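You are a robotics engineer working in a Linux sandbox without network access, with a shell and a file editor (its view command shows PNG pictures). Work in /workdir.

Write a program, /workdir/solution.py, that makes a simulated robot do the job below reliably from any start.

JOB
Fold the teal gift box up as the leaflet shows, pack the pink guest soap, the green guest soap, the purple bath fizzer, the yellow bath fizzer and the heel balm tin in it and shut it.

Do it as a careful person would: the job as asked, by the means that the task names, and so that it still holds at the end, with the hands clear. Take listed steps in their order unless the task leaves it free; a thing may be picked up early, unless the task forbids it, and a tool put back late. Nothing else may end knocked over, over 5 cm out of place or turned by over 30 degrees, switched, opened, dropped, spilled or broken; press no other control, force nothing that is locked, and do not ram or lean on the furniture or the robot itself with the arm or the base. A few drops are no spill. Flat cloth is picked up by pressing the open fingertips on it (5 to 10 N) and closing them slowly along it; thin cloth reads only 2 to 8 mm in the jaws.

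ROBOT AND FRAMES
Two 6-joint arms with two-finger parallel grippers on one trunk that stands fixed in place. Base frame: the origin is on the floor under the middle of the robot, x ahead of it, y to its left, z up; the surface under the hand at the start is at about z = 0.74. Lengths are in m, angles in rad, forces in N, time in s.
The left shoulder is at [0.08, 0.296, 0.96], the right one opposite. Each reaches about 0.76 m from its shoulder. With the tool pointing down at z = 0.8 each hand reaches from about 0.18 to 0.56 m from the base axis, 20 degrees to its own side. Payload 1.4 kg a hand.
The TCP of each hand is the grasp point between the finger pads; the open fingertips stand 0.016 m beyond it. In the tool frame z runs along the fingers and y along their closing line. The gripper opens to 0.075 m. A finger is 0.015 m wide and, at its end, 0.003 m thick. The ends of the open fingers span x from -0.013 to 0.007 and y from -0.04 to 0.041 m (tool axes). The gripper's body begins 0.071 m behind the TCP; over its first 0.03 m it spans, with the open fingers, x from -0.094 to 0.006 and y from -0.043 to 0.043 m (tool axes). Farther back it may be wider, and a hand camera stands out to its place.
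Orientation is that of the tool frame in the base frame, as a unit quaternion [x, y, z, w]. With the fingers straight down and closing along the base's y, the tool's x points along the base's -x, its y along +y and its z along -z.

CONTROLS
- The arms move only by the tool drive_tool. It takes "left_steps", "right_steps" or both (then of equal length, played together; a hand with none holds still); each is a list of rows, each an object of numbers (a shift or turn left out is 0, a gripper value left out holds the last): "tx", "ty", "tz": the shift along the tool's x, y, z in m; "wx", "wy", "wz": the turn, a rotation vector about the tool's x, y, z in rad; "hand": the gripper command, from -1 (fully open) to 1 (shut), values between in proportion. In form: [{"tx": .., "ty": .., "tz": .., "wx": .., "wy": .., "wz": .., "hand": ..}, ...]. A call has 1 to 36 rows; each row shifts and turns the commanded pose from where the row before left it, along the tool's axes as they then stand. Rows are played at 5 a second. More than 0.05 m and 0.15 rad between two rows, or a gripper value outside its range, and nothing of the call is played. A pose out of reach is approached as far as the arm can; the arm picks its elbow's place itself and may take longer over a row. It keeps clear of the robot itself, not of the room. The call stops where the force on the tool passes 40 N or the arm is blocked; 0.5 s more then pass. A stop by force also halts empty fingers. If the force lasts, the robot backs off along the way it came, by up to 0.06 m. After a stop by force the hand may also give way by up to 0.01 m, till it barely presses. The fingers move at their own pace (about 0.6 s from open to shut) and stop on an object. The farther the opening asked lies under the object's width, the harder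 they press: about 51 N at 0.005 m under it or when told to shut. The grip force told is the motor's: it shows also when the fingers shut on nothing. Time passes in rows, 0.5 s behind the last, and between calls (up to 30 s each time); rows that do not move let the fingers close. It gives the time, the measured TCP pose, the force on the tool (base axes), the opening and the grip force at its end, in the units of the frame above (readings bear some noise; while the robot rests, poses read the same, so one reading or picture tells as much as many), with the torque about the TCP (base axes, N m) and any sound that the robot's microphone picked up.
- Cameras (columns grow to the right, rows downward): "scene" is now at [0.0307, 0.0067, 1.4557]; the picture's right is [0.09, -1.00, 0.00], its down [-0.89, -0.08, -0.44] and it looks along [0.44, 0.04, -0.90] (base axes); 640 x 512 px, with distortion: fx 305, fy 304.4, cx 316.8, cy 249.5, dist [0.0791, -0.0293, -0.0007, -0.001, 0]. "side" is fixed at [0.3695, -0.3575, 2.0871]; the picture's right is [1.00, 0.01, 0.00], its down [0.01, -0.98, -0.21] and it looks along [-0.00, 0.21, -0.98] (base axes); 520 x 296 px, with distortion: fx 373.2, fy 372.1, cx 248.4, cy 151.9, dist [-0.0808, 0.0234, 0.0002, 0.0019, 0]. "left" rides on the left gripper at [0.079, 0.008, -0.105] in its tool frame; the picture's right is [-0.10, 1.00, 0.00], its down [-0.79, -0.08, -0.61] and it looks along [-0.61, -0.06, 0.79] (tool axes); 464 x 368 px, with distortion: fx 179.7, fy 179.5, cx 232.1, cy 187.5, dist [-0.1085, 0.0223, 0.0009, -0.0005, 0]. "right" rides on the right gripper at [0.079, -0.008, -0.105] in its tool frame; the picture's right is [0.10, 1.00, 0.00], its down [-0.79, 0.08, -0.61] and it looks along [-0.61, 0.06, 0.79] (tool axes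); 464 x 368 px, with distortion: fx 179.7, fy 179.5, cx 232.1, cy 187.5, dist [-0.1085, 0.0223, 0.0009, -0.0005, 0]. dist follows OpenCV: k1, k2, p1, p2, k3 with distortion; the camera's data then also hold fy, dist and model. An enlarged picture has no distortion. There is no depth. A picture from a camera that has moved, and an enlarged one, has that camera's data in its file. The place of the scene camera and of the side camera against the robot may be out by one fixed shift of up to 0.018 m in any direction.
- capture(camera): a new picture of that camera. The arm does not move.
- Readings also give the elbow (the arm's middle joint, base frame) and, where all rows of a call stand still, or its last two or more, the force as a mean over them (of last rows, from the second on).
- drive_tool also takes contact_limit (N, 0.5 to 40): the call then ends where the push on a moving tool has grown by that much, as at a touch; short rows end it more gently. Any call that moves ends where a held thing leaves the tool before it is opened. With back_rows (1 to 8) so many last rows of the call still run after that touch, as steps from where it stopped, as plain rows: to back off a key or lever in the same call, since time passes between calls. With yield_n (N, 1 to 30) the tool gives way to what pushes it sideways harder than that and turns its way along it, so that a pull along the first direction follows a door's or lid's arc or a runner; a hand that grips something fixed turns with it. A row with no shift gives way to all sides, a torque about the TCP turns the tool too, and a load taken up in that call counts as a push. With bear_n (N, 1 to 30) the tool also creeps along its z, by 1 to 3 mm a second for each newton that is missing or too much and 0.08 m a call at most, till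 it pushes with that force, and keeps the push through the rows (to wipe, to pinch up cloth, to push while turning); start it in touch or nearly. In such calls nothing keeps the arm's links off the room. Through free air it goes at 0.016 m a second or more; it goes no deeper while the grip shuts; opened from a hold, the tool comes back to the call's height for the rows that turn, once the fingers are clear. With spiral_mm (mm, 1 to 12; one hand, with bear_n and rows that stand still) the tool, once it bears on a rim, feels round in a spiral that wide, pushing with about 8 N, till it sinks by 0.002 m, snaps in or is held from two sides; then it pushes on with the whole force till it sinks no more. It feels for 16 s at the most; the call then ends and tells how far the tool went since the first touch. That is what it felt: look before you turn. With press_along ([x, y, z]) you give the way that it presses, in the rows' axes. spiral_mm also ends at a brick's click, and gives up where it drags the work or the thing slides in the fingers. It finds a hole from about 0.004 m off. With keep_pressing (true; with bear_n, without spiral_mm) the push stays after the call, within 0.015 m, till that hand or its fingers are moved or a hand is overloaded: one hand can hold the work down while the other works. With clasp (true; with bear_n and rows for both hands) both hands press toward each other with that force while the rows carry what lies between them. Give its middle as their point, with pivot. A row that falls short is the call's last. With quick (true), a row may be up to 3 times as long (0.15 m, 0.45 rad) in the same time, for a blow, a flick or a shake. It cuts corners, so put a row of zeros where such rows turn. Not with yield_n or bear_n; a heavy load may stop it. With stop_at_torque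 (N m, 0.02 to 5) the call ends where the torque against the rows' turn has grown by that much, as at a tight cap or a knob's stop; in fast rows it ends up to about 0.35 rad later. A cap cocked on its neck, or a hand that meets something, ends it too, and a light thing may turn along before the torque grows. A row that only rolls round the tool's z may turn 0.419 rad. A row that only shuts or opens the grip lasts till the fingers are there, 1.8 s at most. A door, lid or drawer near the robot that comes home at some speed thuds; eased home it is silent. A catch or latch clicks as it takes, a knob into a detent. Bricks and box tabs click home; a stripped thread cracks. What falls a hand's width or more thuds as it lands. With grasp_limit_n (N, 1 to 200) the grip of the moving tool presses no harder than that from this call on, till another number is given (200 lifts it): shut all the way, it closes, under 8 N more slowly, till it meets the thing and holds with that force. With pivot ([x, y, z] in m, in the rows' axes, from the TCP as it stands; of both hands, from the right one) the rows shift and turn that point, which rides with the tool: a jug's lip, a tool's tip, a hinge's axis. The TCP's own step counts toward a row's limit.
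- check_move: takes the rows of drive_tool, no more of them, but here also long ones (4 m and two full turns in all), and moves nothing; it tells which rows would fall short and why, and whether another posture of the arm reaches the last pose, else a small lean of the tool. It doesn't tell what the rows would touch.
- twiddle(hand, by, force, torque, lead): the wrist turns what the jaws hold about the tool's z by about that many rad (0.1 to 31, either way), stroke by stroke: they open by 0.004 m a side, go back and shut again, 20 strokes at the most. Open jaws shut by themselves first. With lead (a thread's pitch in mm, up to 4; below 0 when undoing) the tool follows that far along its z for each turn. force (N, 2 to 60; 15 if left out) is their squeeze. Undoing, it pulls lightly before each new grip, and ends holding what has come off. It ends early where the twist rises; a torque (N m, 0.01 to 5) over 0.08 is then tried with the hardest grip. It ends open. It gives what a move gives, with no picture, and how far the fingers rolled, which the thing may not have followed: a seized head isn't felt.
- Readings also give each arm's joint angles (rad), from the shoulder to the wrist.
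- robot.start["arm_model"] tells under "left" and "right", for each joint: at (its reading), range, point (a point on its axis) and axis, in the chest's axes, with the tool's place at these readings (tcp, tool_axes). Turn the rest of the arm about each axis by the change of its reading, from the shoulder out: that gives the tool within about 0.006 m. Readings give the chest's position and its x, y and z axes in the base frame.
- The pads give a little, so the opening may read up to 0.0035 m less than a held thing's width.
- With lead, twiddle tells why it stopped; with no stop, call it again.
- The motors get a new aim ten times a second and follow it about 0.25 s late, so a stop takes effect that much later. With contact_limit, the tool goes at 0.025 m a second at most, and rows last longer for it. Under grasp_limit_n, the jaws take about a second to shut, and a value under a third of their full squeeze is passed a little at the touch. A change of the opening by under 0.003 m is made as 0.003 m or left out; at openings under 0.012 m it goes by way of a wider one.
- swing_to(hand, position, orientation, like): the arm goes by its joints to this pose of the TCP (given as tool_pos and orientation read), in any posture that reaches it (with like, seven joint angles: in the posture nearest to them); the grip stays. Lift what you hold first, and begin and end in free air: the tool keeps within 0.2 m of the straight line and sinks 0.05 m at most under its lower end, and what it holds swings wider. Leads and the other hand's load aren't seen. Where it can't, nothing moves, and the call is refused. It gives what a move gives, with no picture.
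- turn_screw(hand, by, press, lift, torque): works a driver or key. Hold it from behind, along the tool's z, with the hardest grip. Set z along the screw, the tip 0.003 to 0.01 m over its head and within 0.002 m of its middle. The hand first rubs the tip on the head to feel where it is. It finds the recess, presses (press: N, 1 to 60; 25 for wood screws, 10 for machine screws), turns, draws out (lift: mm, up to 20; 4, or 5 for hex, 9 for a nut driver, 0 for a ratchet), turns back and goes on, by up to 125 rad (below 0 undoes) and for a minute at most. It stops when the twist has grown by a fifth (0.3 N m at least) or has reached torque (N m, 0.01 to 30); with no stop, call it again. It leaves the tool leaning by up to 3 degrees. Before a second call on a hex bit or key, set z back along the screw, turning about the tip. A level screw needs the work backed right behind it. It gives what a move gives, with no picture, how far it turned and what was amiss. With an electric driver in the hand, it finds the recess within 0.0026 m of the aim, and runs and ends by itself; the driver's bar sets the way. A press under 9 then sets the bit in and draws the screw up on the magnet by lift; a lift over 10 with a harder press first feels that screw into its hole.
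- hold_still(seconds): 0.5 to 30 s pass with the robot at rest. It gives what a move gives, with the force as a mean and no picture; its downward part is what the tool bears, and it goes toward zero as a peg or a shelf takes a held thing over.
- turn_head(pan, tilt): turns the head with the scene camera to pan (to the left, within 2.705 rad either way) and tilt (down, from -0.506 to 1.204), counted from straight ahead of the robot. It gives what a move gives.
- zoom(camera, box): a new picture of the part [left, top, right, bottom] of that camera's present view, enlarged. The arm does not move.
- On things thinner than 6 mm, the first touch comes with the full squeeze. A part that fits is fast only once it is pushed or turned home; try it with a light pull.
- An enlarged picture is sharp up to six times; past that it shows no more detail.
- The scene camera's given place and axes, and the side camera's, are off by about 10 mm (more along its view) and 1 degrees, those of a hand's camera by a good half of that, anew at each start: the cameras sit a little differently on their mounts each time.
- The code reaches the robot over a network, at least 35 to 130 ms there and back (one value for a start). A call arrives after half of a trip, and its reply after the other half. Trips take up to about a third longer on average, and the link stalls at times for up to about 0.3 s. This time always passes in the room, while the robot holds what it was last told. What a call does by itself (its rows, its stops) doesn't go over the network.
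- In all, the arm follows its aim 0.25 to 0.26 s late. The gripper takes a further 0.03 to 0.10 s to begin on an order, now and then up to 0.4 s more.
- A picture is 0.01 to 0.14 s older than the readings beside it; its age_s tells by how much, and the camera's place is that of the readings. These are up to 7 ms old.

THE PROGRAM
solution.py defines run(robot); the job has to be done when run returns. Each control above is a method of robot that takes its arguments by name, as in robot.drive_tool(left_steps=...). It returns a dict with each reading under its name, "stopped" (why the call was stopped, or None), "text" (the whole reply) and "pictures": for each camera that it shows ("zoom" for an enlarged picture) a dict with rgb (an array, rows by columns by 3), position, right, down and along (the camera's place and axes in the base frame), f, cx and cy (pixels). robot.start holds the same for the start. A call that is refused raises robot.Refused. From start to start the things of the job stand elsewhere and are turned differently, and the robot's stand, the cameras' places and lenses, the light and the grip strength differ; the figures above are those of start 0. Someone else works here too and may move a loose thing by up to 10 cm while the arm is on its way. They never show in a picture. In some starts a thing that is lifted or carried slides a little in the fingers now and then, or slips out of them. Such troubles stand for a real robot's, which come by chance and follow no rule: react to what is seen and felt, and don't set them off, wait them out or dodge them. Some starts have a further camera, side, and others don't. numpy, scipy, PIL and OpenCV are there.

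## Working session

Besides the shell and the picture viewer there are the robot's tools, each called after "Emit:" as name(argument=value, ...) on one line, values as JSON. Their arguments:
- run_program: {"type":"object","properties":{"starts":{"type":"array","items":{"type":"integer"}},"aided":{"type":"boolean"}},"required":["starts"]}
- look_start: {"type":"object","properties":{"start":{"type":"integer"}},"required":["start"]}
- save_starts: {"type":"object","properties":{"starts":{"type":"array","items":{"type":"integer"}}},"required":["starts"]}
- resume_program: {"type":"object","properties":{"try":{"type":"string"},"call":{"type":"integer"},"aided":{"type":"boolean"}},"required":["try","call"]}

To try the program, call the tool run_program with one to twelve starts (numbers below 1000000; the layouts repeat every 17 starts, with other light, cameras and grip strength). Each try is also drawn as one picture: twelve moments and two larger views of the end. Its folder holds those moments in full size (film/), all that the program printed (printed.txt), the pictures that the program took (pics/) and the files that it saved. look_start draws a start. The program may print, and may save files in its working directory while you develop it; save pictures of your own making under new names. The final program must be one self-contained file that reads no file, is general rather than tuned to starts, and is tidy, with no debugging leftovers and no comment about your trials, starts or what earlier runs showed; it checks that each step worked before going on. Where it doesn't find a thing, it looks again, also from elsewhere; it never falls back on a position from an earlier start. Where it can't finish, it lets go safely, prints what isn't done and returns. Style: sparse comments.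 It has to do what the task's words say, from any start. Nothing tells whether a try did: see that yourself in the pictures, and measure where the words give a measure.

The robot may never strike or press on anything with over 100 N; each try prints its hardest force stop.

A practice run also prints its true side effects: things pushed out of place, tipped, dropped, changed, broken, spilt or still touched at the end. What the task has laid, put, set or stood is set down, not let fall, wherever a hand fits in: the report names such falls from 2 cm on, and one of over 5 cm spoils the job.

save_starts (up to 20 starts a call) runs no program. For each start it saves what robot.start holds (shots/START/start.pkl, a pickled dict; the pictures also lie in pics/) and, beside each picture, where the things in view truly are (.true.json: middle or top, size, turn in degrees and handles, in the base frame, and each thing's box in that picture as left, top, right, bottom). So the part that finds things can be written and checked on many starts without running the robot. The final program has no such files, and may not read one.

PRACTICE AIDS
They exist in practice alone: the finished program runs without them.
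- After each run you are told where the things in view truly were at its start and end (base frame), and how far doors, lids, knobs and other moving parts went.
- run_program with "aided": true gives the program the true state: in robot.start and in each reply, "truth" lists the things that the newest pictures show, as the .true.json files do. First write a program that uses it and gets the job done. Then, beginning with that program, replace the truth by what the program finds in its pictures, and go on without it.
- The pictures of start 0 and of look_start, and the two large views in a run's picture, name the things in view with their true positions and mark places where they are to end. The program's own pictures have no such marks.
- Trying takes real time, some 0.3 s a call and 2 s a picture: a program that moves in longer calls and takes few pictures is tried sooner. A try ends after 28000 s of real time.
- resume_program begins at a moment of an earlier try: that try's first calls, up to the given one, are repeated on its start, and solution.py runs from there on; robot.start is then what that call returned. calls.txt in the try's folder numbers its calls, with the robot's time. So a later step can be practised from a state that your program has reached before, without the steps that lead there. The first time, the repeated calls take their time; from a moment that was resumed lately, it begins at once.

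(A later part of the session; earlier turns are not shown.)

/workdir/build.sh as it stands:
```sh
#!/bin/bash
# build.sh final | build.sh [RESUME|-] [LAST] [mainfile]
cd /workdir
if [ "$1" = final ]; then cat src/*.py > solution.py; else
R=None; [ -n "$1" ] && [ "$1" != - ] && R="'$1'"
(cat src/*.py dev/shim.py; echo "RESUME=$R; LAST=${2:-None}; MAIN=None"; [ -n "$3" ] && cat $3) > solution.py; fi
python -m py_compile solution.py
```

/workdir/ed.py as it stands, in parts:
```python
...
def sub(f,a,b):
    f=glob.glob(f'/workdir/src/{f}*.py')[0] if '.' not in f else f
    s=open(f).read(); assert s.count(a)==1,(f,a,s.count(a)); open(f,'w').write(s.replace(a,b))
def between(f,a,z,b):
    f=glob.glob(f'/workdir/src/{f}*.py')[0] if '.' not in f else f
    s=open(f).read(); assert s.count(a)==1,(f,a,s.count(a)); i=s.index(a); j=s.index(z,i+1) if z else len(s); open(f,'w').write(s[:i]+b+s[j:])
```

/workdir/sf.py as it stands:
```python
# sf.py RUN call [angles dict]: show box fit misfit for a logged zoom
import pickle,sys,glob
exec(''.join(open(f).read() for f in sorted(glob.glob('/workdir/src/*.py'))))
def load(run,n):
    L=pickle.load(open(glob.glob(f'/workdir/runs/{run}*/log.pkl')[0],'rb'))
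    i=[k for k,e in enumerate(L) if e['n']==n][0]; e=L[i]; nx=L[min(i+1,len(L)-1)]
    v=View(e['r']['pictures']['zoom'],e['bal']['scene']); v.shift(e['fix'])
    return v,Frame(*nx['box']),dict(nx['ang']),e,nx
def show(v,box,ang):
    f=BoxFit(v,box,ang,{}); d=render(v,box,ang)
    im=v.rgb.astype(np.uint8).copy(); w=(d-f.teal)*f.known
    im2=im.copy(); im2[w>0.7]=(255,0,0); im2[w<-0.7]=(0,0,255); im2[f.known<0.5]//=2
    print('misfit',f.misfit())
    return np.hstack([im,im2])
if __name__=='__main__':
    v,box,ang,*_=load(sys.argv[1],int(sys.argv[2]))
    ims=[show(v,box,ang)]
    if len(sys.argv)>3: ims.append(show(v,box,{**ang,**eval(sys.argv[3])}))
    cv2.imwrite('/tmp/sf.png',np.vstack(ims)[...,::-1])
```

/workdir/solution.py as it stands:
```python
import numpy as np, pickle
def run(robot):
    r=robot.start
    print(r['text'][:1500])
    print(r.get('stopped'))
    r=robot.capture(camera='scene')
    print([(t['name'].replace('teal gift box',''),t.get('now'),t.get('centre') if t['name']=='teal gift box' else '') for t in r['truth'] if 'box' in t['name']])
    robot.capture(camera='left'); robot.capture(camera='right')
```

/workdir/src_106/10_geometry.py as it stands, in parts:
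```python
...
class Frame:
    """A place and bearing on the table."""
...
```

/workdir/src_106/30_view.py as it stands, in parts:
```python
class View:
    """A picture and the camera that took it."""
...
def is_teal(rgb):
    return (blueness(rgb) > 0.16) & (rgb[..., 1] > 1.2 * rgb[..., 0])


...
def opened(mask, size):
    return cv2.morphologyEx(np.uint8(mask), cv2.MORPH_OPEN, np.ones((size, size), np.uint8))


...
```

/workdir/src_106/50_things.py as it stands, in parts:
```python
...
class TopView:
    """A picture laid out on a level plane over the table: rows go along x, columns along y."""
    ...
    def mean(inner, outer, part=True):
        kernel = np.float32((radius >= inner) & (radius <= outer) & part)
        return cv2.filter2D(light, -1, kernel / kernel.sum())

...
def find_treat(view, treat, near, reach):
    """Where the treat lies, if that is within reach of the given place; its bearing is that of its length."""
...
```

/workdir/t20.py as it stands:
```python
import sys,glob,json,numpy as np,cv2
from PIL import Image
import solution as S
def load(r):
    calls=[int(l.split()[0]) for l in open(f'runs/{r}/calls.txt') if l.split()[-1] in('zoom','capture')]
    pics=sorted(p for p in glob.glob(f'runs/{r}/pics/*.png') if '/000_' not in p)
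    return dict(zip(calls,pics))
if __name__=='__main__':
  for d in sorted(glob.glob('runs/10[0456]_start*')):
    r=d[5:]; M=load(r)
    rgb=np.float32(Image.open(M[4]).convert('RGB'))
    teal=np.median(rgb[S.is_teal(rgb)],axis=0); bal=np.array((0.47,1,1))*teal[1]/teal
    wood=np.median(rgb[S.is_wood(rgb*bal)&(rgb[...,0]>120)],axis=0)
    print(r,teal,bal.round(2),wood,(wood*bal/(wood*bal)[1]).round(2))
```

```bash
cd /workdir && cp sol_106.py solution.py && ls runs/107_start1013/pics && python - <<'E'
from PIL import Image
import glob
ps=sorted(glob.glob('runs/107_start1013/pics/*.png'))
W=Image.new('RGB',(1500,1100))
for p in ps:
    im=Image.open(p).convert('RGB')
    if 'left' in p: W.paste(im.resize((750,595)),(0,0))
    if 'right' in p: W.paste(im.resize((750,595)),(750,0))
    if 'scene' in p: W.paste(im.crop((230,150,480,320)).resize((750,510)),(0,595))
W.paste(Image.open('runs/107_start1013/film.png').crop((70,600,570,1000)).resize((640,510)),(750,595))
W.save('/tmp/m.png')
E
python ro.py 105 104 -i | cut -c1-420
```

```text
280_scene.json
280_scene.png
281_left.json
281_left.png
282_right.json
282_right.png
105:311 o87,36 F5,-2 88/49/20 e93 i34,89|o84,40 F4,-0 92/48/20 e102 i45,76|o83,35 F3,3 91/54/31 e99 i47,64|o85,36 F3,7 91/52/46 e98 i44,59|o94,18 F-2,4 88/86/51 e89 i52,39|o83,13 F1,4 89/96/63 e90 i57,15
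105:325 o87,37 F4,-3 86/50/19 e89 i35,91|o84,42 F5,-2 91/49/19 e99 i45,79|o83,36 F2,2 90/59/25 e97 i47,65|o87,34 F2,7 91/59/42 e97 i45,57|o98,14 F-3,3 88/97/48 e90 i56,34|o84,14 F5,2 89/97/61 e90 i57,15
105:326 o86,38 F6,-2 89/52/20 e94 i33,91|o84,40 F6,-0 92/51/20 e102 i45,76|o84,34 F1,2 90/59/28 e97 i47,63|o84,34 F1,5 90/64/41 e95 i45,55|o94,16 F-1,4 88/88/50 e89 i52,36|o83,13 F1,3 89/97/62 e90 i56,14
105:329 o88,37 F8,-3 89/48/19 e94 i35,89|o86,39 F8,-1 92/47/21 e102 i48,74|o86,35 F5,4 91/45/40 e100 i48,65|o93,25 F-0,4 87/85/39 e89 i52,46|o85,20 F2,4 89/97/58 e90 i58,21
105:330 o87,35 F5,-3 89/52/20 e97 i33,87|o85,37 F6,-3 91/51/20 e100 i47,73|o85,31 F3,2 91/59/34 e99 i48,60|o92,19 F1,2 88/88/44 e89 i52,39|o85,16 F2,2 89/97/62 e90 i59,17
105:332 o90,35 F6,-3 86/47/17 e90 i36,87|o86,38 F5,1 92/49/19 e102 i48,73|o86,33 F5,3 92/51/35 e101 i47,64|o93,20 F0,3 87/76/55 e89 i51,40|o86,17 F1,3 89/92/65 e90 i59,18
105:333 o89,34 F7,-2 87/48/22 e92 i36,87|o86,37 F6,-3 92/46/25 e102 i48,72|o85,32 F3,1 91/55/38 e97 i48,61|o91,18 F-2,2 87/84/49 e89 i50,38|o85,15 F1,3 89/96/63 e90 i59,16
105:335 o87,36 F6,-3 89/50/20 e95 i34,89|o85,38 F8,1 92/49/19 e104 i47,74|o85,34 F3,5 91/48/39 e102 i47,64|o85,35 F2,7 91/58/44 e98 i45,57|o97,15 F-1,4 88/88/57 e90 i55,34|o86,14 F3,2 89/96/62 e90 i59,15
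105:336 o85,38 F4,-3 90/46/26 e94 i33,92|o83,40 F6,0 92/46/26 e103 i45,76|o84,32 F3,1 90/53/38 e96 i47,61|o86,32 F1,4 90/55/51 e94 i45,54|o99,11 F-3,3 88/93/58 e90 i57,31|o84,15 F1,3 89/96/64 e90 i59,16
105:339 o87,37 F5,-3 88/48/21 e92 i34,90|o85,39 F5,-2 91/47/21 e100 i46,75|o84,34 F2,0 91/54/33 e100 i47,64|o89,24 F-0,2 87/78/45 e89 i48,45|o85,18 F2,4 89/96/61 e90 i58,20
105:341 o87,38 F6,-3 88/54/18 e92 i34,91|o84,40 F4,-1 91/53/18 e101 i46,77|o84,34 F3,2 91/63/25 e98 i46,64|o92,23 F-2,2 88/94/35 e90 i51,44|o83,23 F2,4 89/97/58 e90 i57,24
105:349 o88,35 F6,-3 90/45/21 e96 i35,88|o86,36 F5,-1 92/45/25 e104 i48,71|o86,32 F3,3 91/50/36 e97 i47,63|o92,24 F2,3 87/77/46 e89 i50,45|o86,17 F2,3 89/92/64 e90 i60,18
104:310 o87,37 F7,-3 88/51/18 e93 i33,90|o84,40 F6,-1 91/51/18 e102 i46,75|o83,35 F3,4 91/53/29 e99 i45,66|o83,33 F8,9 91/54/50 e97 i46,54|o82,33 F4,9 91/56/50 e96 i45,54|o87,9 F-0,8 88/96/47 e90 i49,29|o84,10 F2,2 89/97/63 e90 i57,11
104:311 o86,39 F5,-2 89/48/19 e94 i33,92|o84,42 F6,2 92/47/19 e106 i46,78|o84,36 F3,2 92/52/29 e102 i46,66|o83,38 F8,11 92/47/46 e101 i44,60|o83,39 F7,14 92/49/45 e101 i44,61|o82,39 F7,16 91/50/46 e101 i43,60|o82,38 F7,17 91/49/50 e101 i43,60|o74,43 F2,1 85/59/45 e91 i37,66|o90,10 F-3,14 89/92/64 e90 i50,30|o79,15 F-1,2 89/94/66 e90 i51,16
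104:314 o86,38 F6,-2 91/52/18 e98 i34,91|o85,41 F8,-0 91/52/18 e102 i47,77|o86,34 F2,2 91/58/25 e98 i47,65|o85,34 F6,9 91/57/45 e97 i47,55|o85,34 F6,8 91/58/47 e97 i47,54|o92,9 F1,8 89/97/50 e90 i54,28|o85,16 F-2,2 89/97/61 e90 i58,17
104:315 
104:317 o86,38 F4,-2 88/53/18 e93 i33,91|o83,41 F5,1 92/52/18 e102 i45,77|o83,34 F3,1 91/55/27 e98 i44,65|o82,34 F6,8 91/55/46 e97 i45,55|o82,34 F1,8 91/58/44 e97 i44,55|o90,8 F0,9 88/97/52 e90 i52,27|o84,14 F2,2 89/97/61 e90 i57,15
104:318 o88,36 F7,-3 87/52/20 e95 i35,89|o85,39 F5,-1 91/50/20 e102 i47,75|o85,33 F3,2 91/60/29 e102 i48,62|o84,38 F-1,2 89/64/34 e98 i47,59|o82,33 F3,8 91/65/38 e100 i44,54|o87,11 F-3,3 88/96/43 e90 i48,31|o83,13 F2,3 89/97/62 e90 i56,14
104:319 o87,37 F5,-3 88/53/20 e93 i34,89|o84,39 F5,-1 92/51/20 e103 i46,75|o86,31 F-0,-0 88/66/31 e93 i49,60|o84,24 F2,4 89/84/32 e92 i45,45|o84,22 F0,5 89/97/56 e90 i56,23
104:320 o86,37 F5,-2 91/49/19 e97 i33,90|o85,38 F6,-2 91/49/20 e97 i47,73|o85,32 F1,1 91/62/27 e98 i47,61|o85,27 F3,4 91/76/35 e95 i46,48|o83,23 F2,4 89/97/55 e90 i56,24
104:321 o87,37 F5,-4 88/55/17 e92 i34,90|o84,39 F6,-2 91/54/17 e99 i46,75|o86,31 F3,1 86/70/28 e92 i48,60|o85,22 F1,4 87/88/33 e90 i46,43|o82,22 F-5,2 89/97/59 e90 i56,23
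104:322 o86,38 F6,-2 90/48/19 e94 i34,91|o85,40 F6,-4 91/48/19 e101 i47,76|o85,34 F3,2 91/56/28 e99 i46,64|o84,34 F6,8 91/56/46 e97 i47,55|o84,34 F4,10 91/58/46 e97 i47,55|o93,9 F0,7 88/97/51 e90 i54,28|o85,15 F2,2 89/97/63 e90 i59,16
104:323 o85,37 F6,-2 89/55/18 e94 i32,91|o83,40 F4,-2 91/54/18 e97 i45,75|o83,34 F1,2 91/60/25 e98 i45,64|o82,34 F2,6 91/60/44 e97 i45,54|o82,33 F4,8 91/61/44 e96 i45,54|o90,9 F1,7 89/97/50 e90 i51,28|o83,14 F1,3 89/97/61 e90 i56,15
104:324 o87,37 F5,-3 88/52/18 e92 i35,90|o85,39 F6,-1 91/51/18 e99 i46,75|o85,32 F1,1 90/64/27 e97 i48,61|o84,31 F4,4 90/72/36 e94 i47,52|o86,18 F0,2 88/95/35 e90 i48,37|o84,18 F2,2 89/97/59 e90 i58,19
```

View /tmp/m.png

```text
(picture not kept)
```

```bash
cd /workdir
cat ed.py; cat dev/shim.py | head -70; python - <<'E'
from ed import sub
sub('30',"""        self.rgb = np.float32(np.asarray(picture['rgb']) * balance)
""","""        self.rgb, self.white = np.float32(np.asarray(picture['rgb']) * balance), 255 * float(np.min(balance))
""")
sub('50',"""    hue, saturation, value = cv2.split(cv2.cvtColor(cv2.blur(top.rgb, (3, 3)) / 255, cv2.COLOR_RGB2HSV))
""","""    rgb = np.minimum(cv2.blur(top.rgb, (3, 3)) / view.white, 1)
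    hue, saturation, value = cv2.split(cv2.cvtColor(rgb, cv2.COLOR_RGB2HSV))
""")
E
./build.sh final; cat runs/106_start1013/pics/681_left.json; echo; cat ts.py | head -40
```

```text
import glob
def sub(f,a,b):
    f=glob.glob(f'/workdir/src/{f}*.py')[0] if '.' not in f else f
    s=open(f).read(); assert s.count(a)==1,(f,a,s.count(a)); open(f,'w').write(s.replace(a,b))
def between(f,a,z,b):
    f=glob.glob(f'/workdir/src/{f}*.py')[0] if '.' not in f else f
    s=open(f).read(); assert s.count(a)==1,(f,a,s.count(a)); i=s.index(a); j=s.index(z,i+1) if z else len(s); open(f,'w').write(s[:i]+b+s[j:])


import pickle, io, sys, time, traceback
np.set_printoptions(suppress=True,linewidth=200,precision=1)
TN={'front wall':'front','right side':'near side','left side':'far side','right front ear':'near front ear','left front ear':'far front ear','right back ear':'near back ear','left back ear':'far back ear','wall top':'top','inner wall':'inner','back wall':'back','lid':'lid','lid flap':'flap','right lid wing':'near wing','left lid wing':'far wing'}
sh=lambda n:''.join(w[0] for w in n.split()) if ' ' in n else n
D=dict(n=0,truth={},told={},tie=None); LOG=[]; JOB=[]; TR=[]
I=lambda v:','.join(f'{e:.0f}' for e in np.array(v)+0.0)
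def tr(*a):
    TR.append(' '.join(map(str,a)))
def tbox():
    b=D['truth'].get('')
    return b and Frame(b['centre'][0]*1000,b['centre'][1]*1000,b['yaw']%360-180)
def where():
    f=sys._getframe(1); out=[]
    while f:
        if isinstance(f.f_locals.get('self'),Bench) and not f.f_code.co_name.startswith(('_','<','go')): out.append(f.f_code.co_name)
        f=f.f_back
    return out[0] if out else ''
def wrap(cls,name):
    def deco(f):
        old=getattr(cls,name); setattr(cls,name,lambda s,*a,**k:f(old,s,*a,**k))
    return deco
@wrap(Rig,'call')
def _(old,s,control,**kw):
    r=old(s,control,**kw); D['n']+=1
    T={t['name'].replace('teal gift box','').strip():t for t in r.get('truth') or []}; D['truth'].update(T); D['fresh']=set(T)
    j=JOB[0]
    LOG.append(dict(n=D['n'],name=control,kw=kw,r={k:v for k,v in r.items() if k!='pictures' or control in('zoom','capture')},fix=s.scene_shift,bal=s.balance,box=j.box and (*j.box.at[:2],j.box.yaw),ang=dict(j.angles),loose=set(j.loose),pose={h:a.pose for h,a in s.arms.items()},err={h:a.error for h,a in s.arms.items()}))
    new={sh(TN[k]):t['now'] for k,t in sorted(T.items()) if k in TN and abs(t['now']-D['told'].get(sh(TN[k]),0))>1.5}; D['told'].update(new)
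    txt=' '.join(f'{k}={v:.0f}' for k,v in new.items())
    if '' in T:
        b=tbox(); t=f"[{I([*b.at[:2],b.yaw])} t{T['']['tilt']}]"
        if t!=D.get('tb'): D['tb']=t; txt=t+' '+txt
    ex=' | '.join(l for l in r['text'].split('\n') if not l.startswith(('t:','left_','right_','chest','head pan','left joints allow','right joints allow','stops so far')))[:170] if control in('drive_tool','hold_still') else ''
    F=j.box or ROOM
    hs=' '.join(f"{h[0]} {I(F.local(a.tip))} e={I(F.R.T@(a.tip-s.goals[h].point)*1000)} F={I(F.R.T@a.force)} w={a.width*1000:.1f}/{s.reply[h+'_grasp_force']:.0f}" for h,a in s.arms.items() if h+'_steps' in kw or kw.get('hand')==h)
    tr(f"#{D['n']} {where()} {'' if control=='drive_tool' else control}",hs,txt,ex)
    return r
@wrap(Rig,'plan')
def _(old,s,hand,frame,way,*a):
    rows=old(s,hand,frame,way,*a)
    if CHECK: CHECK(s,hand,rows)
    return rows
CHECK=None
@wrap(BoxFit,'misfit')
def _(old,s):
    m=old(s)
    if not s.doubt: TR[-1]+=f' glance={m:.3f}'; return m
    G,A=s.state(); T={TN[k]:t['now'] for k,t in D['truth'].items() if k in TN}; b=tbox(); e=''
    if b and '' in D['fresh']:
        if D['tie'] is None: D['tie']=(G.at,b.at,b.yaw-G.yaw)
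        g0,b0,dy=D['tie']; e='err'+str(np.r_[(about(EZ,dy)@(G.at-g0)+b0-b.at)[:2],G.yaw+dy-b.yaw])
    tr(f"   fit {I([*G.at[:2],G.yaw])} moved{s.x[:3]} {e} mis={m:.3f} d={max(s.doubt['x'],s.doubt['y']):.1f}",' '.join(f"{sh(k)}{A[k]:.0f}"+(f"/{T[k]:.0f}" if k in T and abs(T[k]-A[k])>2.5 else '')+('?' if s.doubt[k]>3 else '') for k in s.loose))
    return m
@wrap(Arm,'learn')
def _(old,s,A,y,cov):
    k=np.repeat([1000,57.3],3) if len(y)==6 else 1; pre=y-A@s.error; r=old(s,A,y,cov); tr('   learn',pre*k,r*k); return r
class P(pickle.Pickler):
    def persistent_id(s,o):
        if isinstance(o,type) and globals().get(o.__name__) is o and o.__module__==Rig.__module__: return o.__name__
        if o is JOB[0].rig.robot: return 'ROBOT'
class U(pickle.Unpickler):
    def persistent_load(s,n): return globals()[n]
def mark(name):
    j=JOB[0]; j.rig.wait(0.5); P(open(f'mark_{D["n"]}.pkl','wb')).dump((j,D,name)); tr('MARK',name,D['n'],'t',j.rig.reply['t'])
    print(f"{name}@{D['n']}",end=' ')
def run(robot):
    global ROBOT
    ROBOT=robot; first=0
{"position": [0.3124, 0.1417, 0.9626], "right": [0.5974, 0.8019, -0.005], "down": [0.4651, -0.3414, 0.8168], "along": [0.6533, -0.4902, -0.5769], "f": 179.7, "cx": 232.1, "cy": 187.5, "fy": 179.5, "dist": [-0.1085, 0.0223, 0.0009, -0.0005, 0], "model": "radial", "age_s": 0.037}
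from sf import *
S=pickle.load(open('set.pkl','rb')); gains=[float(g) for g in sys.argv[1:]] or [1]
for gain in gains:
    bad={};n=0
    for d,items in S.items():
        for e in items[::1 if gain==1 else 2]:
            v=View({**e['pic'],'rgb':np.clip(np.asarray(e['pic']['rgb'])*gain,0,255)},e['bal']); v.shift(e['fix'])
            for t in TREATS:
                if t.name not in e['true']: continue
                s=find_treat(v,t,np.array([430,70]),230); n+=1
                if not s or np.linalg.norm(s.at[:2]-e['true'][t.name])>12: bad.setdefault(t.name[:5],[]).append(f"{d[5:8]}/{d[14:]}#{e['n']}"+('' if not s else f"({np.linalg.norm(s.at[:2]-e['true'][t.name]):.0f})"))
    print(gain,n,{k:(len(v),v[:5]) for k,v in bad.items()})
```

```bash
cd /workdir && cat sf.py; nproc; free -g | head -2; df -h . | tail -1; sed -n 70,100p dev/shim.py; cat sm.py
```

```text
# sf.py RUN call [angles dict]: show box fit misfit for a logged zoom
import pickle,sys,glob
exec(''.join(open(f).read() for f in sorted(glob.glob('/workdir/src/*.py'))))
def load(run,n):
    L=pickle.load(open(glob.glob(f'/workdir/runs/{run}*/log.pkl')[0],'rb'))
    i=[k for k,e in enumerate(L) if e['n']==n][0]; e=L[i]; nx=L[min(i+1,len(L)-1)]
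    v=View(e['r']['pictures']['zoom'],e['bal']['scene']); v.shift(e['fix'])
    return v,Frame(*nx['box']),dict(nx['ang']),e,nx
def show(v,box,ang):
    f=BoxFit(v,box,ang,{}); d=render(v,box,ang)
    im=v.rgb.astype(np.uint8).copy(); w=(d-f.teal)*f.known
    im2=im.copy(); im2[w>0.7]=(255,0,0); im2[w<-0.7]=(0,0,255); im2[f.known<0.5]//=2
    print('misfit',f.misfit())
    return np.hstack([im,im2])
if __name__=='__main__':
    v,box,ang,*_=load(sys.argv[1],int(sys.argv[2]))
    ims=[show(v,box,ang)]
    if len(sys.argv)>3: ims.append(show(v,box,{**ang,**eval(sys.argv[3])}))
    cv2.imwrite('/tmp/sf.png',np.vstack(ims)[...,::-1])
2
               total        used        free      shared  buff/cache   available
Mem:               3           0           3           0           0           3
/dev/vda        252G   18G   65G  22% /
    ROBOT=robot; first=0
    if RESUME:
        j,d,first=min((U(open(f'/workdir/runs/{r}.pkl','rb')).load() for r in RESUME.split(',')),key=lambda m:abs(m[0].rig.reply['t']-robot.start['t'])); D.update(d)
    else: j=Job(Rig(robot))
    JOB.append(j)
    try:
        if MAIN: MAIN(j)
        else:
            for k,(name,step) in list(enumerate(j.steps()))[first:LAST]:
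                step(); mark(k+1)
    except (Snag,Stuck) as e:
        print('GAVE UP',D['n'],repr(e)); tr('GAVE UP',repr(e))
    except Exception as e: print('CRASH',D['n'],repr(e)); tr(traceback.format_exc()[-1500:])
    finally:
        pickle.dump(LOG,open('log.pkl','wb')); open('trace.txt','w').write('\n'.join(TR)+'\n')
# sm.py RUNPREFIX : compact summary of traces
import sys,glob,re
for d in sorted(glob.glob(f'/workdir/runs/{sys.argv[1]}*')):
    try: T=open(d+'/trace.txt').read().split('\n')
    except: continue
    seq=[];last=None;out=[]
    A=dict(lift='L',wedge='W',bend_over='B',flatten='F',slide='s',turn_ear='e',crease_top='C',roll_over='R',press='t',seat_tabs='K',draw_home='h',nudge_ear='n',lift_lid='U',push_back_up='P',pick='k',put='p',tuck_flap='T',press_lid='D',slide_tray='y',push_box='x',release='!',search='?')
    for l in T:
        w=l.split()
        if l.startswith('MARK'): seq.append('|'); last=None
        if not l.startswith('#') or len(w)<2: continue
        if w[1]!=last and w[1] in A: seq.append(A[w[1]])
        last=w[1]
        m=re.search(r'(stopped in row \d+ \(\w+ hand\): (?!.*left the tool).{12,45}|out of reach.*\(row (.{20,50})|the \w+ \w+ leant.*|[^ ]*thud.{0,30})',l)
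        if m: out.append(f'{w[0]} {w[1]} {(m[2] or m[1]).replace("stopped in row","r").replace("the force on the tool passed its limit","F")}'[:75])
    tf=[l for l in T if ' tuck_flap ' in l]
    fl=[int(x) for l in tf for x in re.findall(r'flap=(\d+)',l)]; ld=[x for l in tf for x in re.findall(r' lid=(\d+)',l)]
    end={k:(re.findall(rf' {k}=(-?\d+)','\n'.join(T)) or ['-'])[-1] for k in('back','lid')}
    fit=[l for l in T if l.startswith('   fit')][-1].split()[-2:]
    print(d.split('/')[-1],''.join(seq),'flapmax',max(fl,default=0),'lid',ld[-1:],end,fit)
    for o in out[:6]: print('    ',o)
```

```bash
cd /workdir && for a in "105_start326 80" "105_start330 91" "105_start336 80" "105_start333 152"; do set -- $a; echo == $1; grep -n -A1 -B7 "^#$2 " runs/$1/trace.txt | cut -d- -f2- | cut -c1-230; done
```

```text
== 105_start326
#73 approach  r 119,-17,74 e=1,3,-2 F=2,1,0 w=67.3/0  
#74 approach zoom    glance=0.000
#75 approach  r 117,-19,19 e=-0,1,3 F=-1,-1,1 w=67.3/0  
#76 approach  r 117,-19,16 e=-1,1,-0 F=-1,1,-0 w=67.3/0  
#77 wedge  r 116,-19,6 e=-1,1,2 F=-1,-0,6 w=63.4/0  
#78 wedge  r 117,-19,8 e=-0,1,4 F=0,0,5 w=42.1/6 [295,-211,-3 t0] fs=23 
#79 wedge  r 104,-19,29 e=-1,1,7 F=-5,1,24 w=35.8/17 fs=79 
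19,29 e=3,1,-45 F=0,0,1 w=63.4/0 [293,-211,-3 t0] fs=40 stopped in row 4 (right hand): the force on the tool passed its limit at 43 N (the readings are from after the stop); the commanded pose is now the measured one
#81 release  r 91,-21,78 e=-8,-3,-10 F=2,1,-2 w=75.0/0 [292,-210,-3 t0]  
== 105_start330
#84 approach zoom    glance=0.000
#85 approach  r -117,-37,17 e=-0,3,1 F=-0,0,1 w=67.2/0  
#86 approach  r -118,-39,14 e=-1,1,-2 F=4,-0,-2 w=67.2/0  
#87 approach  r -118,-40,15 e=-1,-0,-1 F=-0,-0,1 w=67.2/0  
#88 wedge  r -117,-39,6 e=-0,1,2 F=-1,-1,6 w=62.1/0  
#89 wedge  r -116,-39,8 e=0,1,4 F=-1,0,6 w=43.2/9 [475,-175,9 t0] ns=22 
#90 wedge  r -110,-39,22 e=-0,1,5 F=-3,0,20 w=43.2/8 ns=53 
118,-39,21 e=-5,1,-53 F=-2,-1,2 w=62.1/0 [476,-175,9 t0] ns=25 stopped in row 4 (right hand): the force on the tool passed its limit at 40 N (the readings are from after the stop); the commanded pose is now the measured one
#92 release  r -104,-38,75 e=4,1,-9 F=-0,0,-1 w=74.9/0 [477,-175,9 t0]  
== 105_start336
#73 approach  r 118,-21,75 e=1,-1,-1 F=1,1,0 w=68.0/0  
#74 approach zoom    glance=0.000
#75 approach  r 119,-21,20 e=2,-1,4 F=-1,1,1 w=68.0/0  
#76 approach  r 117,-20,16 e=-0,-0,0 F=0,0,-0 w=68.0/0  
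#77 wedge  r 118,-20,6 e=1,-0,2 F=2,-0,7 w=64.0/0  
#78 wedge  r 118,-18,8 e=0,2,4 F=-1,0,4 w=42.5/11 [315,-196,23 t0] fs=20 
#79 wedge  r 103,-19,24 e=-2,1,2 F=-4,1,23 w=42.5/13 fs=70 
21,29 e=7,-1,-45 F=1,0,-0 w=63.5/0 [316,-196,23 t0] fs=36 stopped in row 5 (right hand): the force on the tool passed its limit at 42 N (the readings are from after the stop); the commanded pose is now the measured one
#81 release  r 93,-21,76 e=-11,-0,-13 F=3,0,-2 w=74.5/0 [315,-196,23 t0]  
== 105_start333
#145 approach  r 116,-21,75 e=1,-1,-1 F=-1,-1,0 w=62.9/0  
#146 approach zoom    glance=0.000
#147 approach  r 119,-20,20 e=3,-0,4 F=1,1,2 w=62.9/0  
#148 approach  r 118,-20,17 e=2,-0,1 F=5,2,-1 w=62.9/0  
#149 approach  r 115,-19,15 e=-1,1,-1 F=-3,-1,-1 w=62.9/0  
#150 wedge  r 117,-18,5 e=1,2,1 F=-0,0,6 w=59.8/0  
#151 wedge  r 112,-20,6 e=-3,-0,2 F=0,0,4 w=31.4/2 [387,-205,-6 t0] fs=51 
17,24 e=3,3,5 F=1,-1,5 w=3.5/28 [394,-207,-4 t3] fbe=-2 ffe=-2 fs=135 stopped in row 16 (right hand): the force on the tool passed its limit at 45 N (the readings are from after the stop); the commanded pose is now the measured on
#153 release  r 79,-18,64 e=-5,-1,-15 F=1,1,-2 w=19.5/1 [370,-211,-1 t14] back=2 fs=102 
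```

```bash
cd /workdir && cat > t22.py <<'E'
# detection rate on the packing pictures of unaided runs, old vs new, with extra gain and cast
import sys,glob,json,numpy as np,importlib
from PIL import Image
from t20 import load
S=importlib.import_module(sys.argv[1])
for gain in eval(sys.argv[2]):
  bad={};n=0
  for d in sorted(glob.glob('runs/10[06]_start*')):
    r=d[5:]; M=load(r)
    L=[l.split() for l in open(d+'/calls.txt')]
    ns=[int(a[0]) for a,b in zip(L,L[1:]) if a[-1]==b[-1]=='zoom' and int(a[0])>380 and L[int(a[0])-2][-1]=='drive_tool']
    ns=[k for k in ns if any(l[-1]=='capture' for l in L[k:k+12])]
    if not ns: continue
    last=[int(l[0]) for l in L if l[-1]=='capture'][-1]
    ns=[ns[0]]+[k for k in M if k>last][:1]+([608] if '1013' in r else [])
    get=lambda k:np.clip(np.float32(Image.open(M[k]).convert('RGB'))*gain,0,255)
    rgb=get(4); teal=np.median(rgb[S.is_teal(rgb)],axis=0); bal=np.array((0.47,1,1))*teal[1]/teal
    for k in ns:
        v=S.View({**json.load(open(M[k][:-3]+'json')),'rgb':get(k)},bal)
        for t in S.TREATS:
            n+=1
            if not S.find_treat(v,t,np.array([430,70]),260): bad.setdefault(t.name[:5],[]).append(f'{r[9:]}#{k}')
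  print(sys.argv[1],gain,n,{k:(len(v),v[:4]) for k,v in bad.items()},flush=True)
E
G="[1,1.1,1.2,(1.08,1,0.93),(0.93,1,1.08),0.8]"; (python t22.py sol_106 "$G" > /tmp/a.txt &) ; time python t22.py solution "$G"; sleep 3; cat /tmp/a.txt
```

```text
solution 1 210 {'pink ': (5, ['210#435', '1003#409', '1010#431', '1010#569']), 'purpl': (1, ['1010#431']), 'green': (1, ['1010#431'])}
solution 1.1 210 {'pink ': (10, ['204#430', '210#435', '1003#409', '1005#457']), 'purpl': (2, ['1010#431', '1010#569']), 'green': (1, ['1010#431']), 'yello': (1, ['1013#608'])}
solution 1.2 210 {'pink ': (20, ['204#430', '206#523', '210#435', '210#515']), 'purpl': (4, ['210#435', '1010#431', '1010#569', '1013#608']), 'green': (5, ['210#435', '1003#409', '1010#431', '1010#569']), 'heel ': (1, ['1010#431'])}
solution (1.08, 1, 0.93) 210 {'pink ': (7, ['210#435', '1003#409', '1007#415', '1010#431']), 'purpl': (1, ['1010#431']), 'green': (1, ['1010#431'])}
solution (0.93, 1, 1.08) 210 {'pink ': (10, ['205#420', '205#500', '209#435', '209#512']), 'purpl': (3, ['209#435', '209#512', '1010#431']), 'yello': (4, ['209#435', '209#512', '1011#486', '1013#608']), 'green': (2, ['209#435', '1010#431'])}
solution 0.8 210 {'yello': (10, ['210#435', '1003#409', '1005#457', '1007#415']), 'pink ': (6, ['210#435', '1003#409', '1010#431', '1010#569']), 'purpl': (1, ['1010#431']), 'green': (1, ['1010#431'])}
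sol_106 1 210 {'pink ': (4, ['1003#409', '1010#431', '1010#569', '1013#608']), 'purpl': (1, ['1010#431']), 'green': (1, ['1010#431']), 'yello': (2, ['1013#445', '1013#608'])}
sol_106 1.1 210 {'pink ': (8, ['210#435', '1003#409', '1007#415', '1010#431']), 'yello': (5, ['1003#409', '1006#515', '1007#415', '1013#445']), 'purpl': (2, ['1010#431', '1010#569']), 'green': (1, ['1010#431'])}
sol_106 1.2 210 {'pink ': (16, ['204#430', '210#435', '1003#409', '1004#430']), 'yello': (11, ['205#420', '1003#409', '1003#489', '1004#430']), 'purpl': (3, ['210#435', '1010#431', '1010#569']), 'green': (3, ['210#435', '1010#431', '1010#569']), 'heel ': (1, ['1010#431'])}
sol_106 (1.08, 1, 0.93) 210 {'yello': (9, ['210#435', '1003#409', '1006#515', '1007#415']), 'pink ': (8, ['210#435', '1003#409', '1006#515', '1007#415'])}
sol_106 (0.93, 1, 1.08) 210 {'pink ': (12, ['205#420', '205#500', '209#435', '209#512']), 'purpl': (3, ['209#435', '209#512', '1010#431']), 'yello': (11, ['209#435', '209#512', '210#435', '1003#409']), 'green': (2, ['209#435', '209#512'])}
sol_106 0.8 210 {'yello': (10, ['210#435', '1003#409', '1005#457', '1007#415']), 'pink ': (6, ['210#435', '1003#409', '1010#431', '1010#569']), 'purpl': (1, ['1010#431']), 'green': (1, ['1010#431'])}
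real	4m3.613s
user	3m51.790s
sys	0m9.584s
```

```bash
cd /workdir && cat > t23.py <<'E'
import json,numpy as np,cv2
from PIL import Image
from t20 import load
import solution as S
ims=[]
for r,k,g in (('100_start210',435,1),('106_start1003',409,1),('106_start1010',431,1),('106_start1010',569,1),('100_start209',435,(0.93,1,1.08)),('106_start1013',608,1.1)):
    M=load(r); get=lambda k:np.clip(np.float32(Image.open(M[k]).convert('RGB'))*g,0,255)
    rgb=get(4); teal=np.median(rgb[S.is_teal(rgb)],axis=0); bal=np.array((0.47,1,1))*teal[1]/teal
    ims.append(np.uint8(np.minimum(get(k)*bal/bal.min(),255)))
print(ims[0].shape)
Image.fromarray(np.vstack([np.hstack([cv2.resize(i,(640,512)) for i in ims[a:a+3]]) for a in(0,3)])).save('/tmp/m.png')
E
python t23.py
```

```text
(512, 640, 3)
```

View /tmp/m.png

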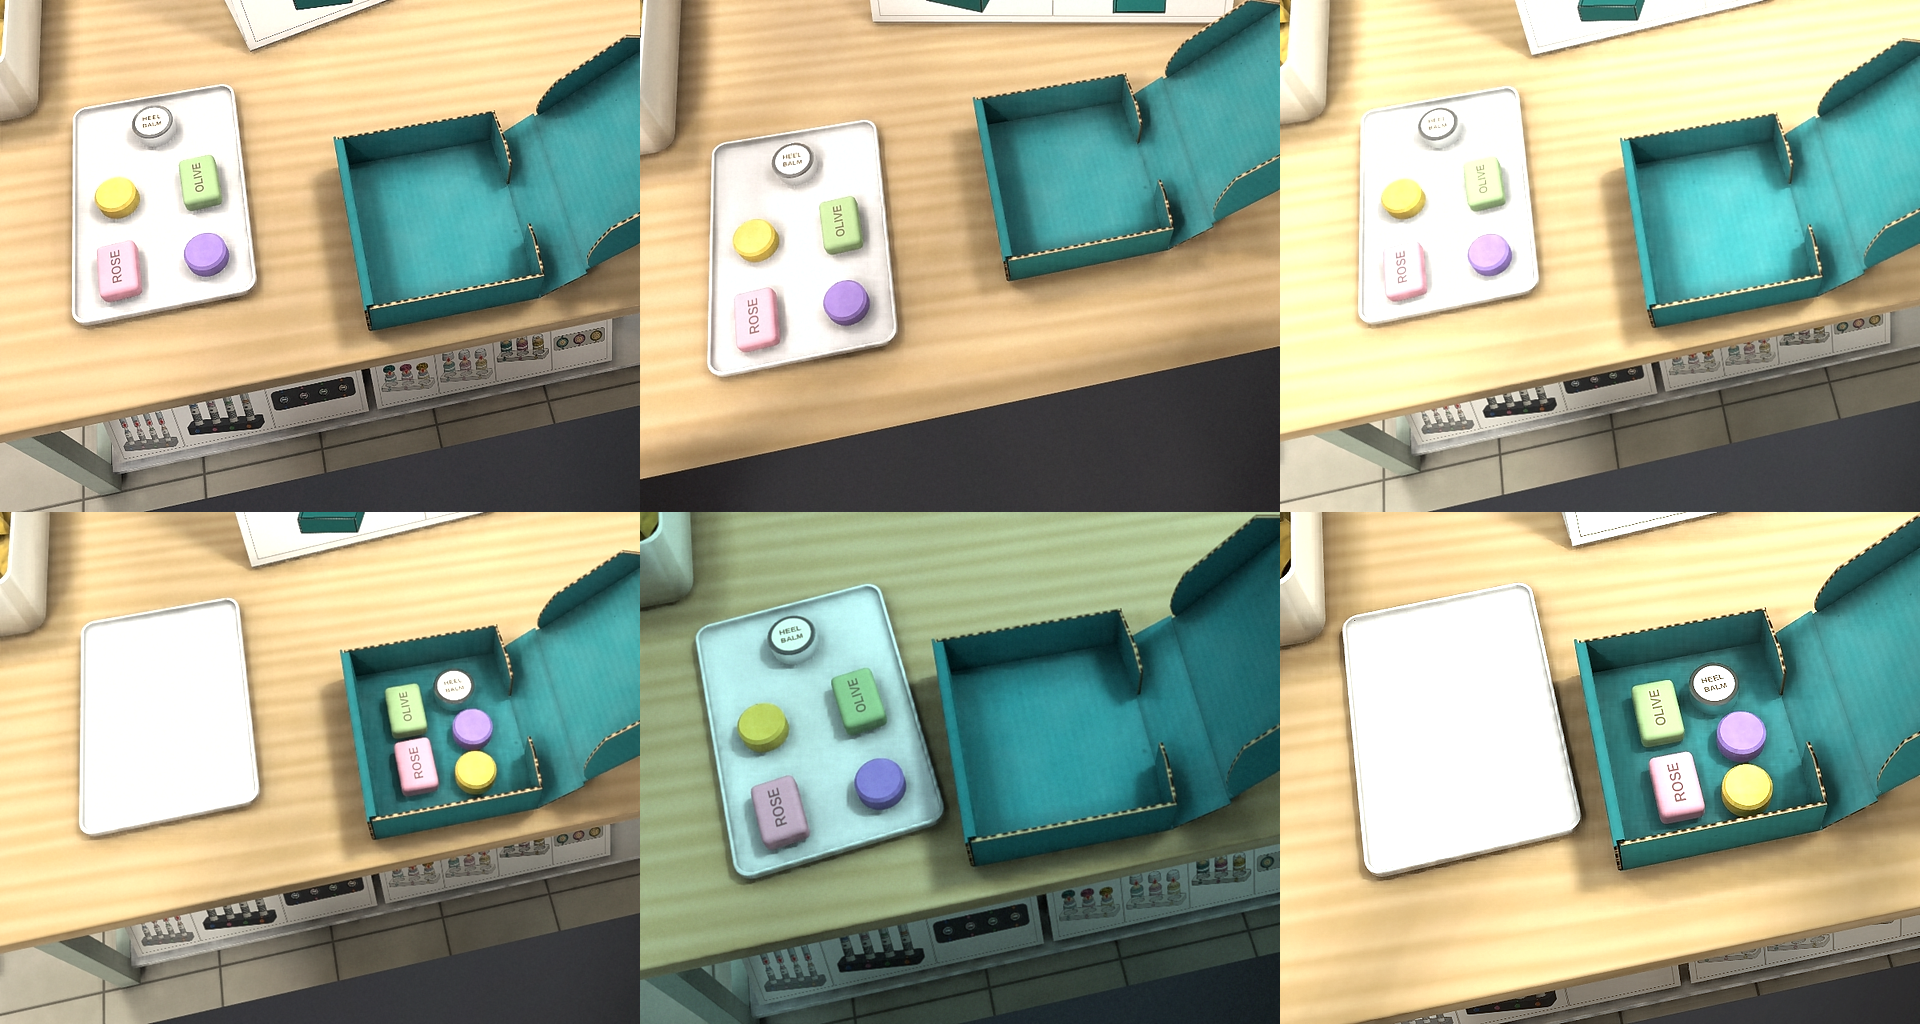

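```bash
cd /workdir && python - <<'E'
from ed import sub,between
between('50',"    tinted, found = (abs(","    return Frame(*max(found)","""    off_hue, found = abs((hue - wanted + 180) % 360 - 180) / leeway, []
    pure = (off_hue < 1) & (saturation > least) & (value > 0.15)
    # Overexposed parts fade and drift in hue.
    for fade, drift in ((1, 1), (0.8, 1), (0.6, 1.3), (0.45, 1.9), (0.2, 1.9)):
        mask = opened(pure | (value > 0.9) & (off_hue < drift) & (saturation > least * fade), 5)
        for contour in cv2.findContours(mask, cv2.RETR_LIST, cv2.CHAIN_APPROX_NONE)[0]:
            middle, size, yaw = cv2.minAreaRect(np.float32(contour[:, 0, ::-1] + top.low))
            excess = np.sort(size) - (treat.width, treat.length)
            solid = cv2.contourArea(contour) > 0.9 * cv2.contourArea(cv2.convexHull(contour))
            if (solid and excess.min() > -6 and excess.max() < 20
                    and pure[cv2.fillPoly(0 * mask, [contour], 1) > 0].mean() > 0.08):
                yaw = (yaw + 90 * (size[1] > size[0]) + 90) % 180 - 90
                found.append((value[int(middle[0] - low[0]), int(middle[1] - low[1])] + fade / 2, *middle, yaw))
""")
E
./build.sh final; cat > t24.py <<'E'
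import json,numpy as np,cv2
from PIL import Image
from t20 import load
import solution as S
ims=[]
for r,k,g in (('100_start210',435,1),('106_start1003',409,1),('106_start1010',431,1),('106_start1010',569,1),('106_start1013',608,1.1)):
    M=load(r); get=lambda k:np.clip(np.float32(Image.open(M[k]).convert('RGB'))*g,0,255)
    rgb=get(4); teal=np.median(rgb[S.is_teal(rgb)],axis=0); bal=np.array((0.47,1,1))*teal[1]/teal
    v=S.View({**json.load(open(M[k][:-3]+'json')),'rgb':get(k)},bal)
    print(r,k,[(s.at[:2].round().tolist(),round(s.yaw)) if (s:=S.find_treat(v,t,np.array([430,70]),260)) else None for t in S.TREATS])
E
python t24.py; cat sf.py | head -0; grep -n "set.pkl" *.py | head
```

```text
100_start210 435 [([570.0, 165.0], 0), ([410.0, 122.0], 0), ([491.0, 204.0], 69), ([491.0, 123.0], 3), ([408.0, 206.0], 4)]
106_start1003 409 [([506.0, 192.0], 0), ([338.0, 147.0], 27), ([423.0, 233.0], 27), ([423.0, 148.0], 4), ([338.0, 232.0], 4)]
106_start1010 431 [([573.0, 194.0], 0), ([409.0, 149.0], 45), ([491.0, 233.0], 45), ([492.0, 151.0], 4), None]
106_start1010 569 [([448.0, -107.0], 0), ([398.0, -116.0], 0), ([350.0, -108.0], 0), ([432.0, -52.0], 0), ([369.0, -52.0], 0)]
106_start1013 608 [([444.0, -132.0], 0), ([395.0, -143.0], -31), ([348.0, -137.0], -90), ([430.0, -82.0], 0), None]
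mkset.py:1:# collects treat pictures with their truth from aided logs into set.pkl
mkset.py:4:S=pickle.load(open('set.pkl','rb')) if os.path.exists('set.pkl') else {}
mkset.py:18:pickle.dump(S,open('set.pkl','wb')); print(sum(map(len,S.values())))
ts.py:2:S=pickle.load(open('set.pkl','rb')); gains=[float(g) for g in sys.argv[1:]] or [1]
```

```bash
cd /workdir && cat > t25.py <<'E'
import json,numpy as np,cv2
from PIL import Image
from t20 import load
import solution as S
rows=[]
for r,k,g,ti,near in (('106_start1010',431,1,4,(410,233)),('106_start1010',431,1,3,(492,151)),('106_start1010',431,1,1,(409,149)),('106_start1013',608,1.1,4,(360,-82))):
    M=load(r); get=lambda k:np.clip(np.float32(Image.open(M[k]).convert('RGB'))*g,0,255)
    rgb=get(4); teal=np.median(rgb[S.is_teal(rgb)],axis=0); bal=np.array((0.47,1,1))*teal[1]/teal
    v=S.View({**json.load(open(M[k][:-3]+'json')),'rgb':get(k)},bal); near=np.array(near)
    top=S.TopView(v,1,13,near-50,near+50); rgb=np.minimum(cv2.blur(top.rgb,(3,3))/v.white,1)
    h,s,val=cv2.split(cv2.cvtColor(rgb,cv2.COLOR_RGB2HSV)); w,l,least=S.TREATS[ti].colour
    off=abs((h-w+180)%360-180)/l; pure=(off<1)&(s>least)
    ims=[rgb]+[np.dstack([S.opened(pure|(val>0.9)&(off<d)&(s>least*f),5)*1.0,pure|(val>0.9)&(off<d)&(s>least*f),pure]) for f,d in ((1,1),(0.6,1.3),(0.45,1.9),(0.2,1.9))]
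    rows.append(np.hstack(ims)); print(h[50,25:76:4].round(),s[50,25:76:4].round(2))
Image.fromarray(np.uint8(np.vstack(rows)*255)).resize((1250,1000),0).save('/tmp/m.png')
E
python t25.py
```

```text
[ 38. 356. 345.  60.  60.  60.   2.   4.  44.  60.  60.  12.  60.] [0.05 0.15 0.16 0.   0.   0.   0.08 0.08 0.03 0.   0.   0.08 0.03]
[66. 81. 85. 60. 60. 60. 65. 66. 60. 60. 60. 75. 60.] [0.05 0.09 0.26 0.15 0.15 0.14 0.21 0.19 0.14 0.12 0.14 0.14 0.01]
[ 48. 266. 270. 288. 289. 293. 295. 296. 301. 301. 297. 286.  60.] [0.02 0.15 0.27 0.19 0.18 0.17 0.17 0.17 0.15 0.14 0.17 0.2  0.  ]
[179. 179. 300.   0.   0. 344. 233. 246. 300. 300. 345. 181. 180.] [0.53 0.34 0.02 0.   0.   0.09 0.02 0.04 0.02 0.07 0.24 0.47 0.52]
```

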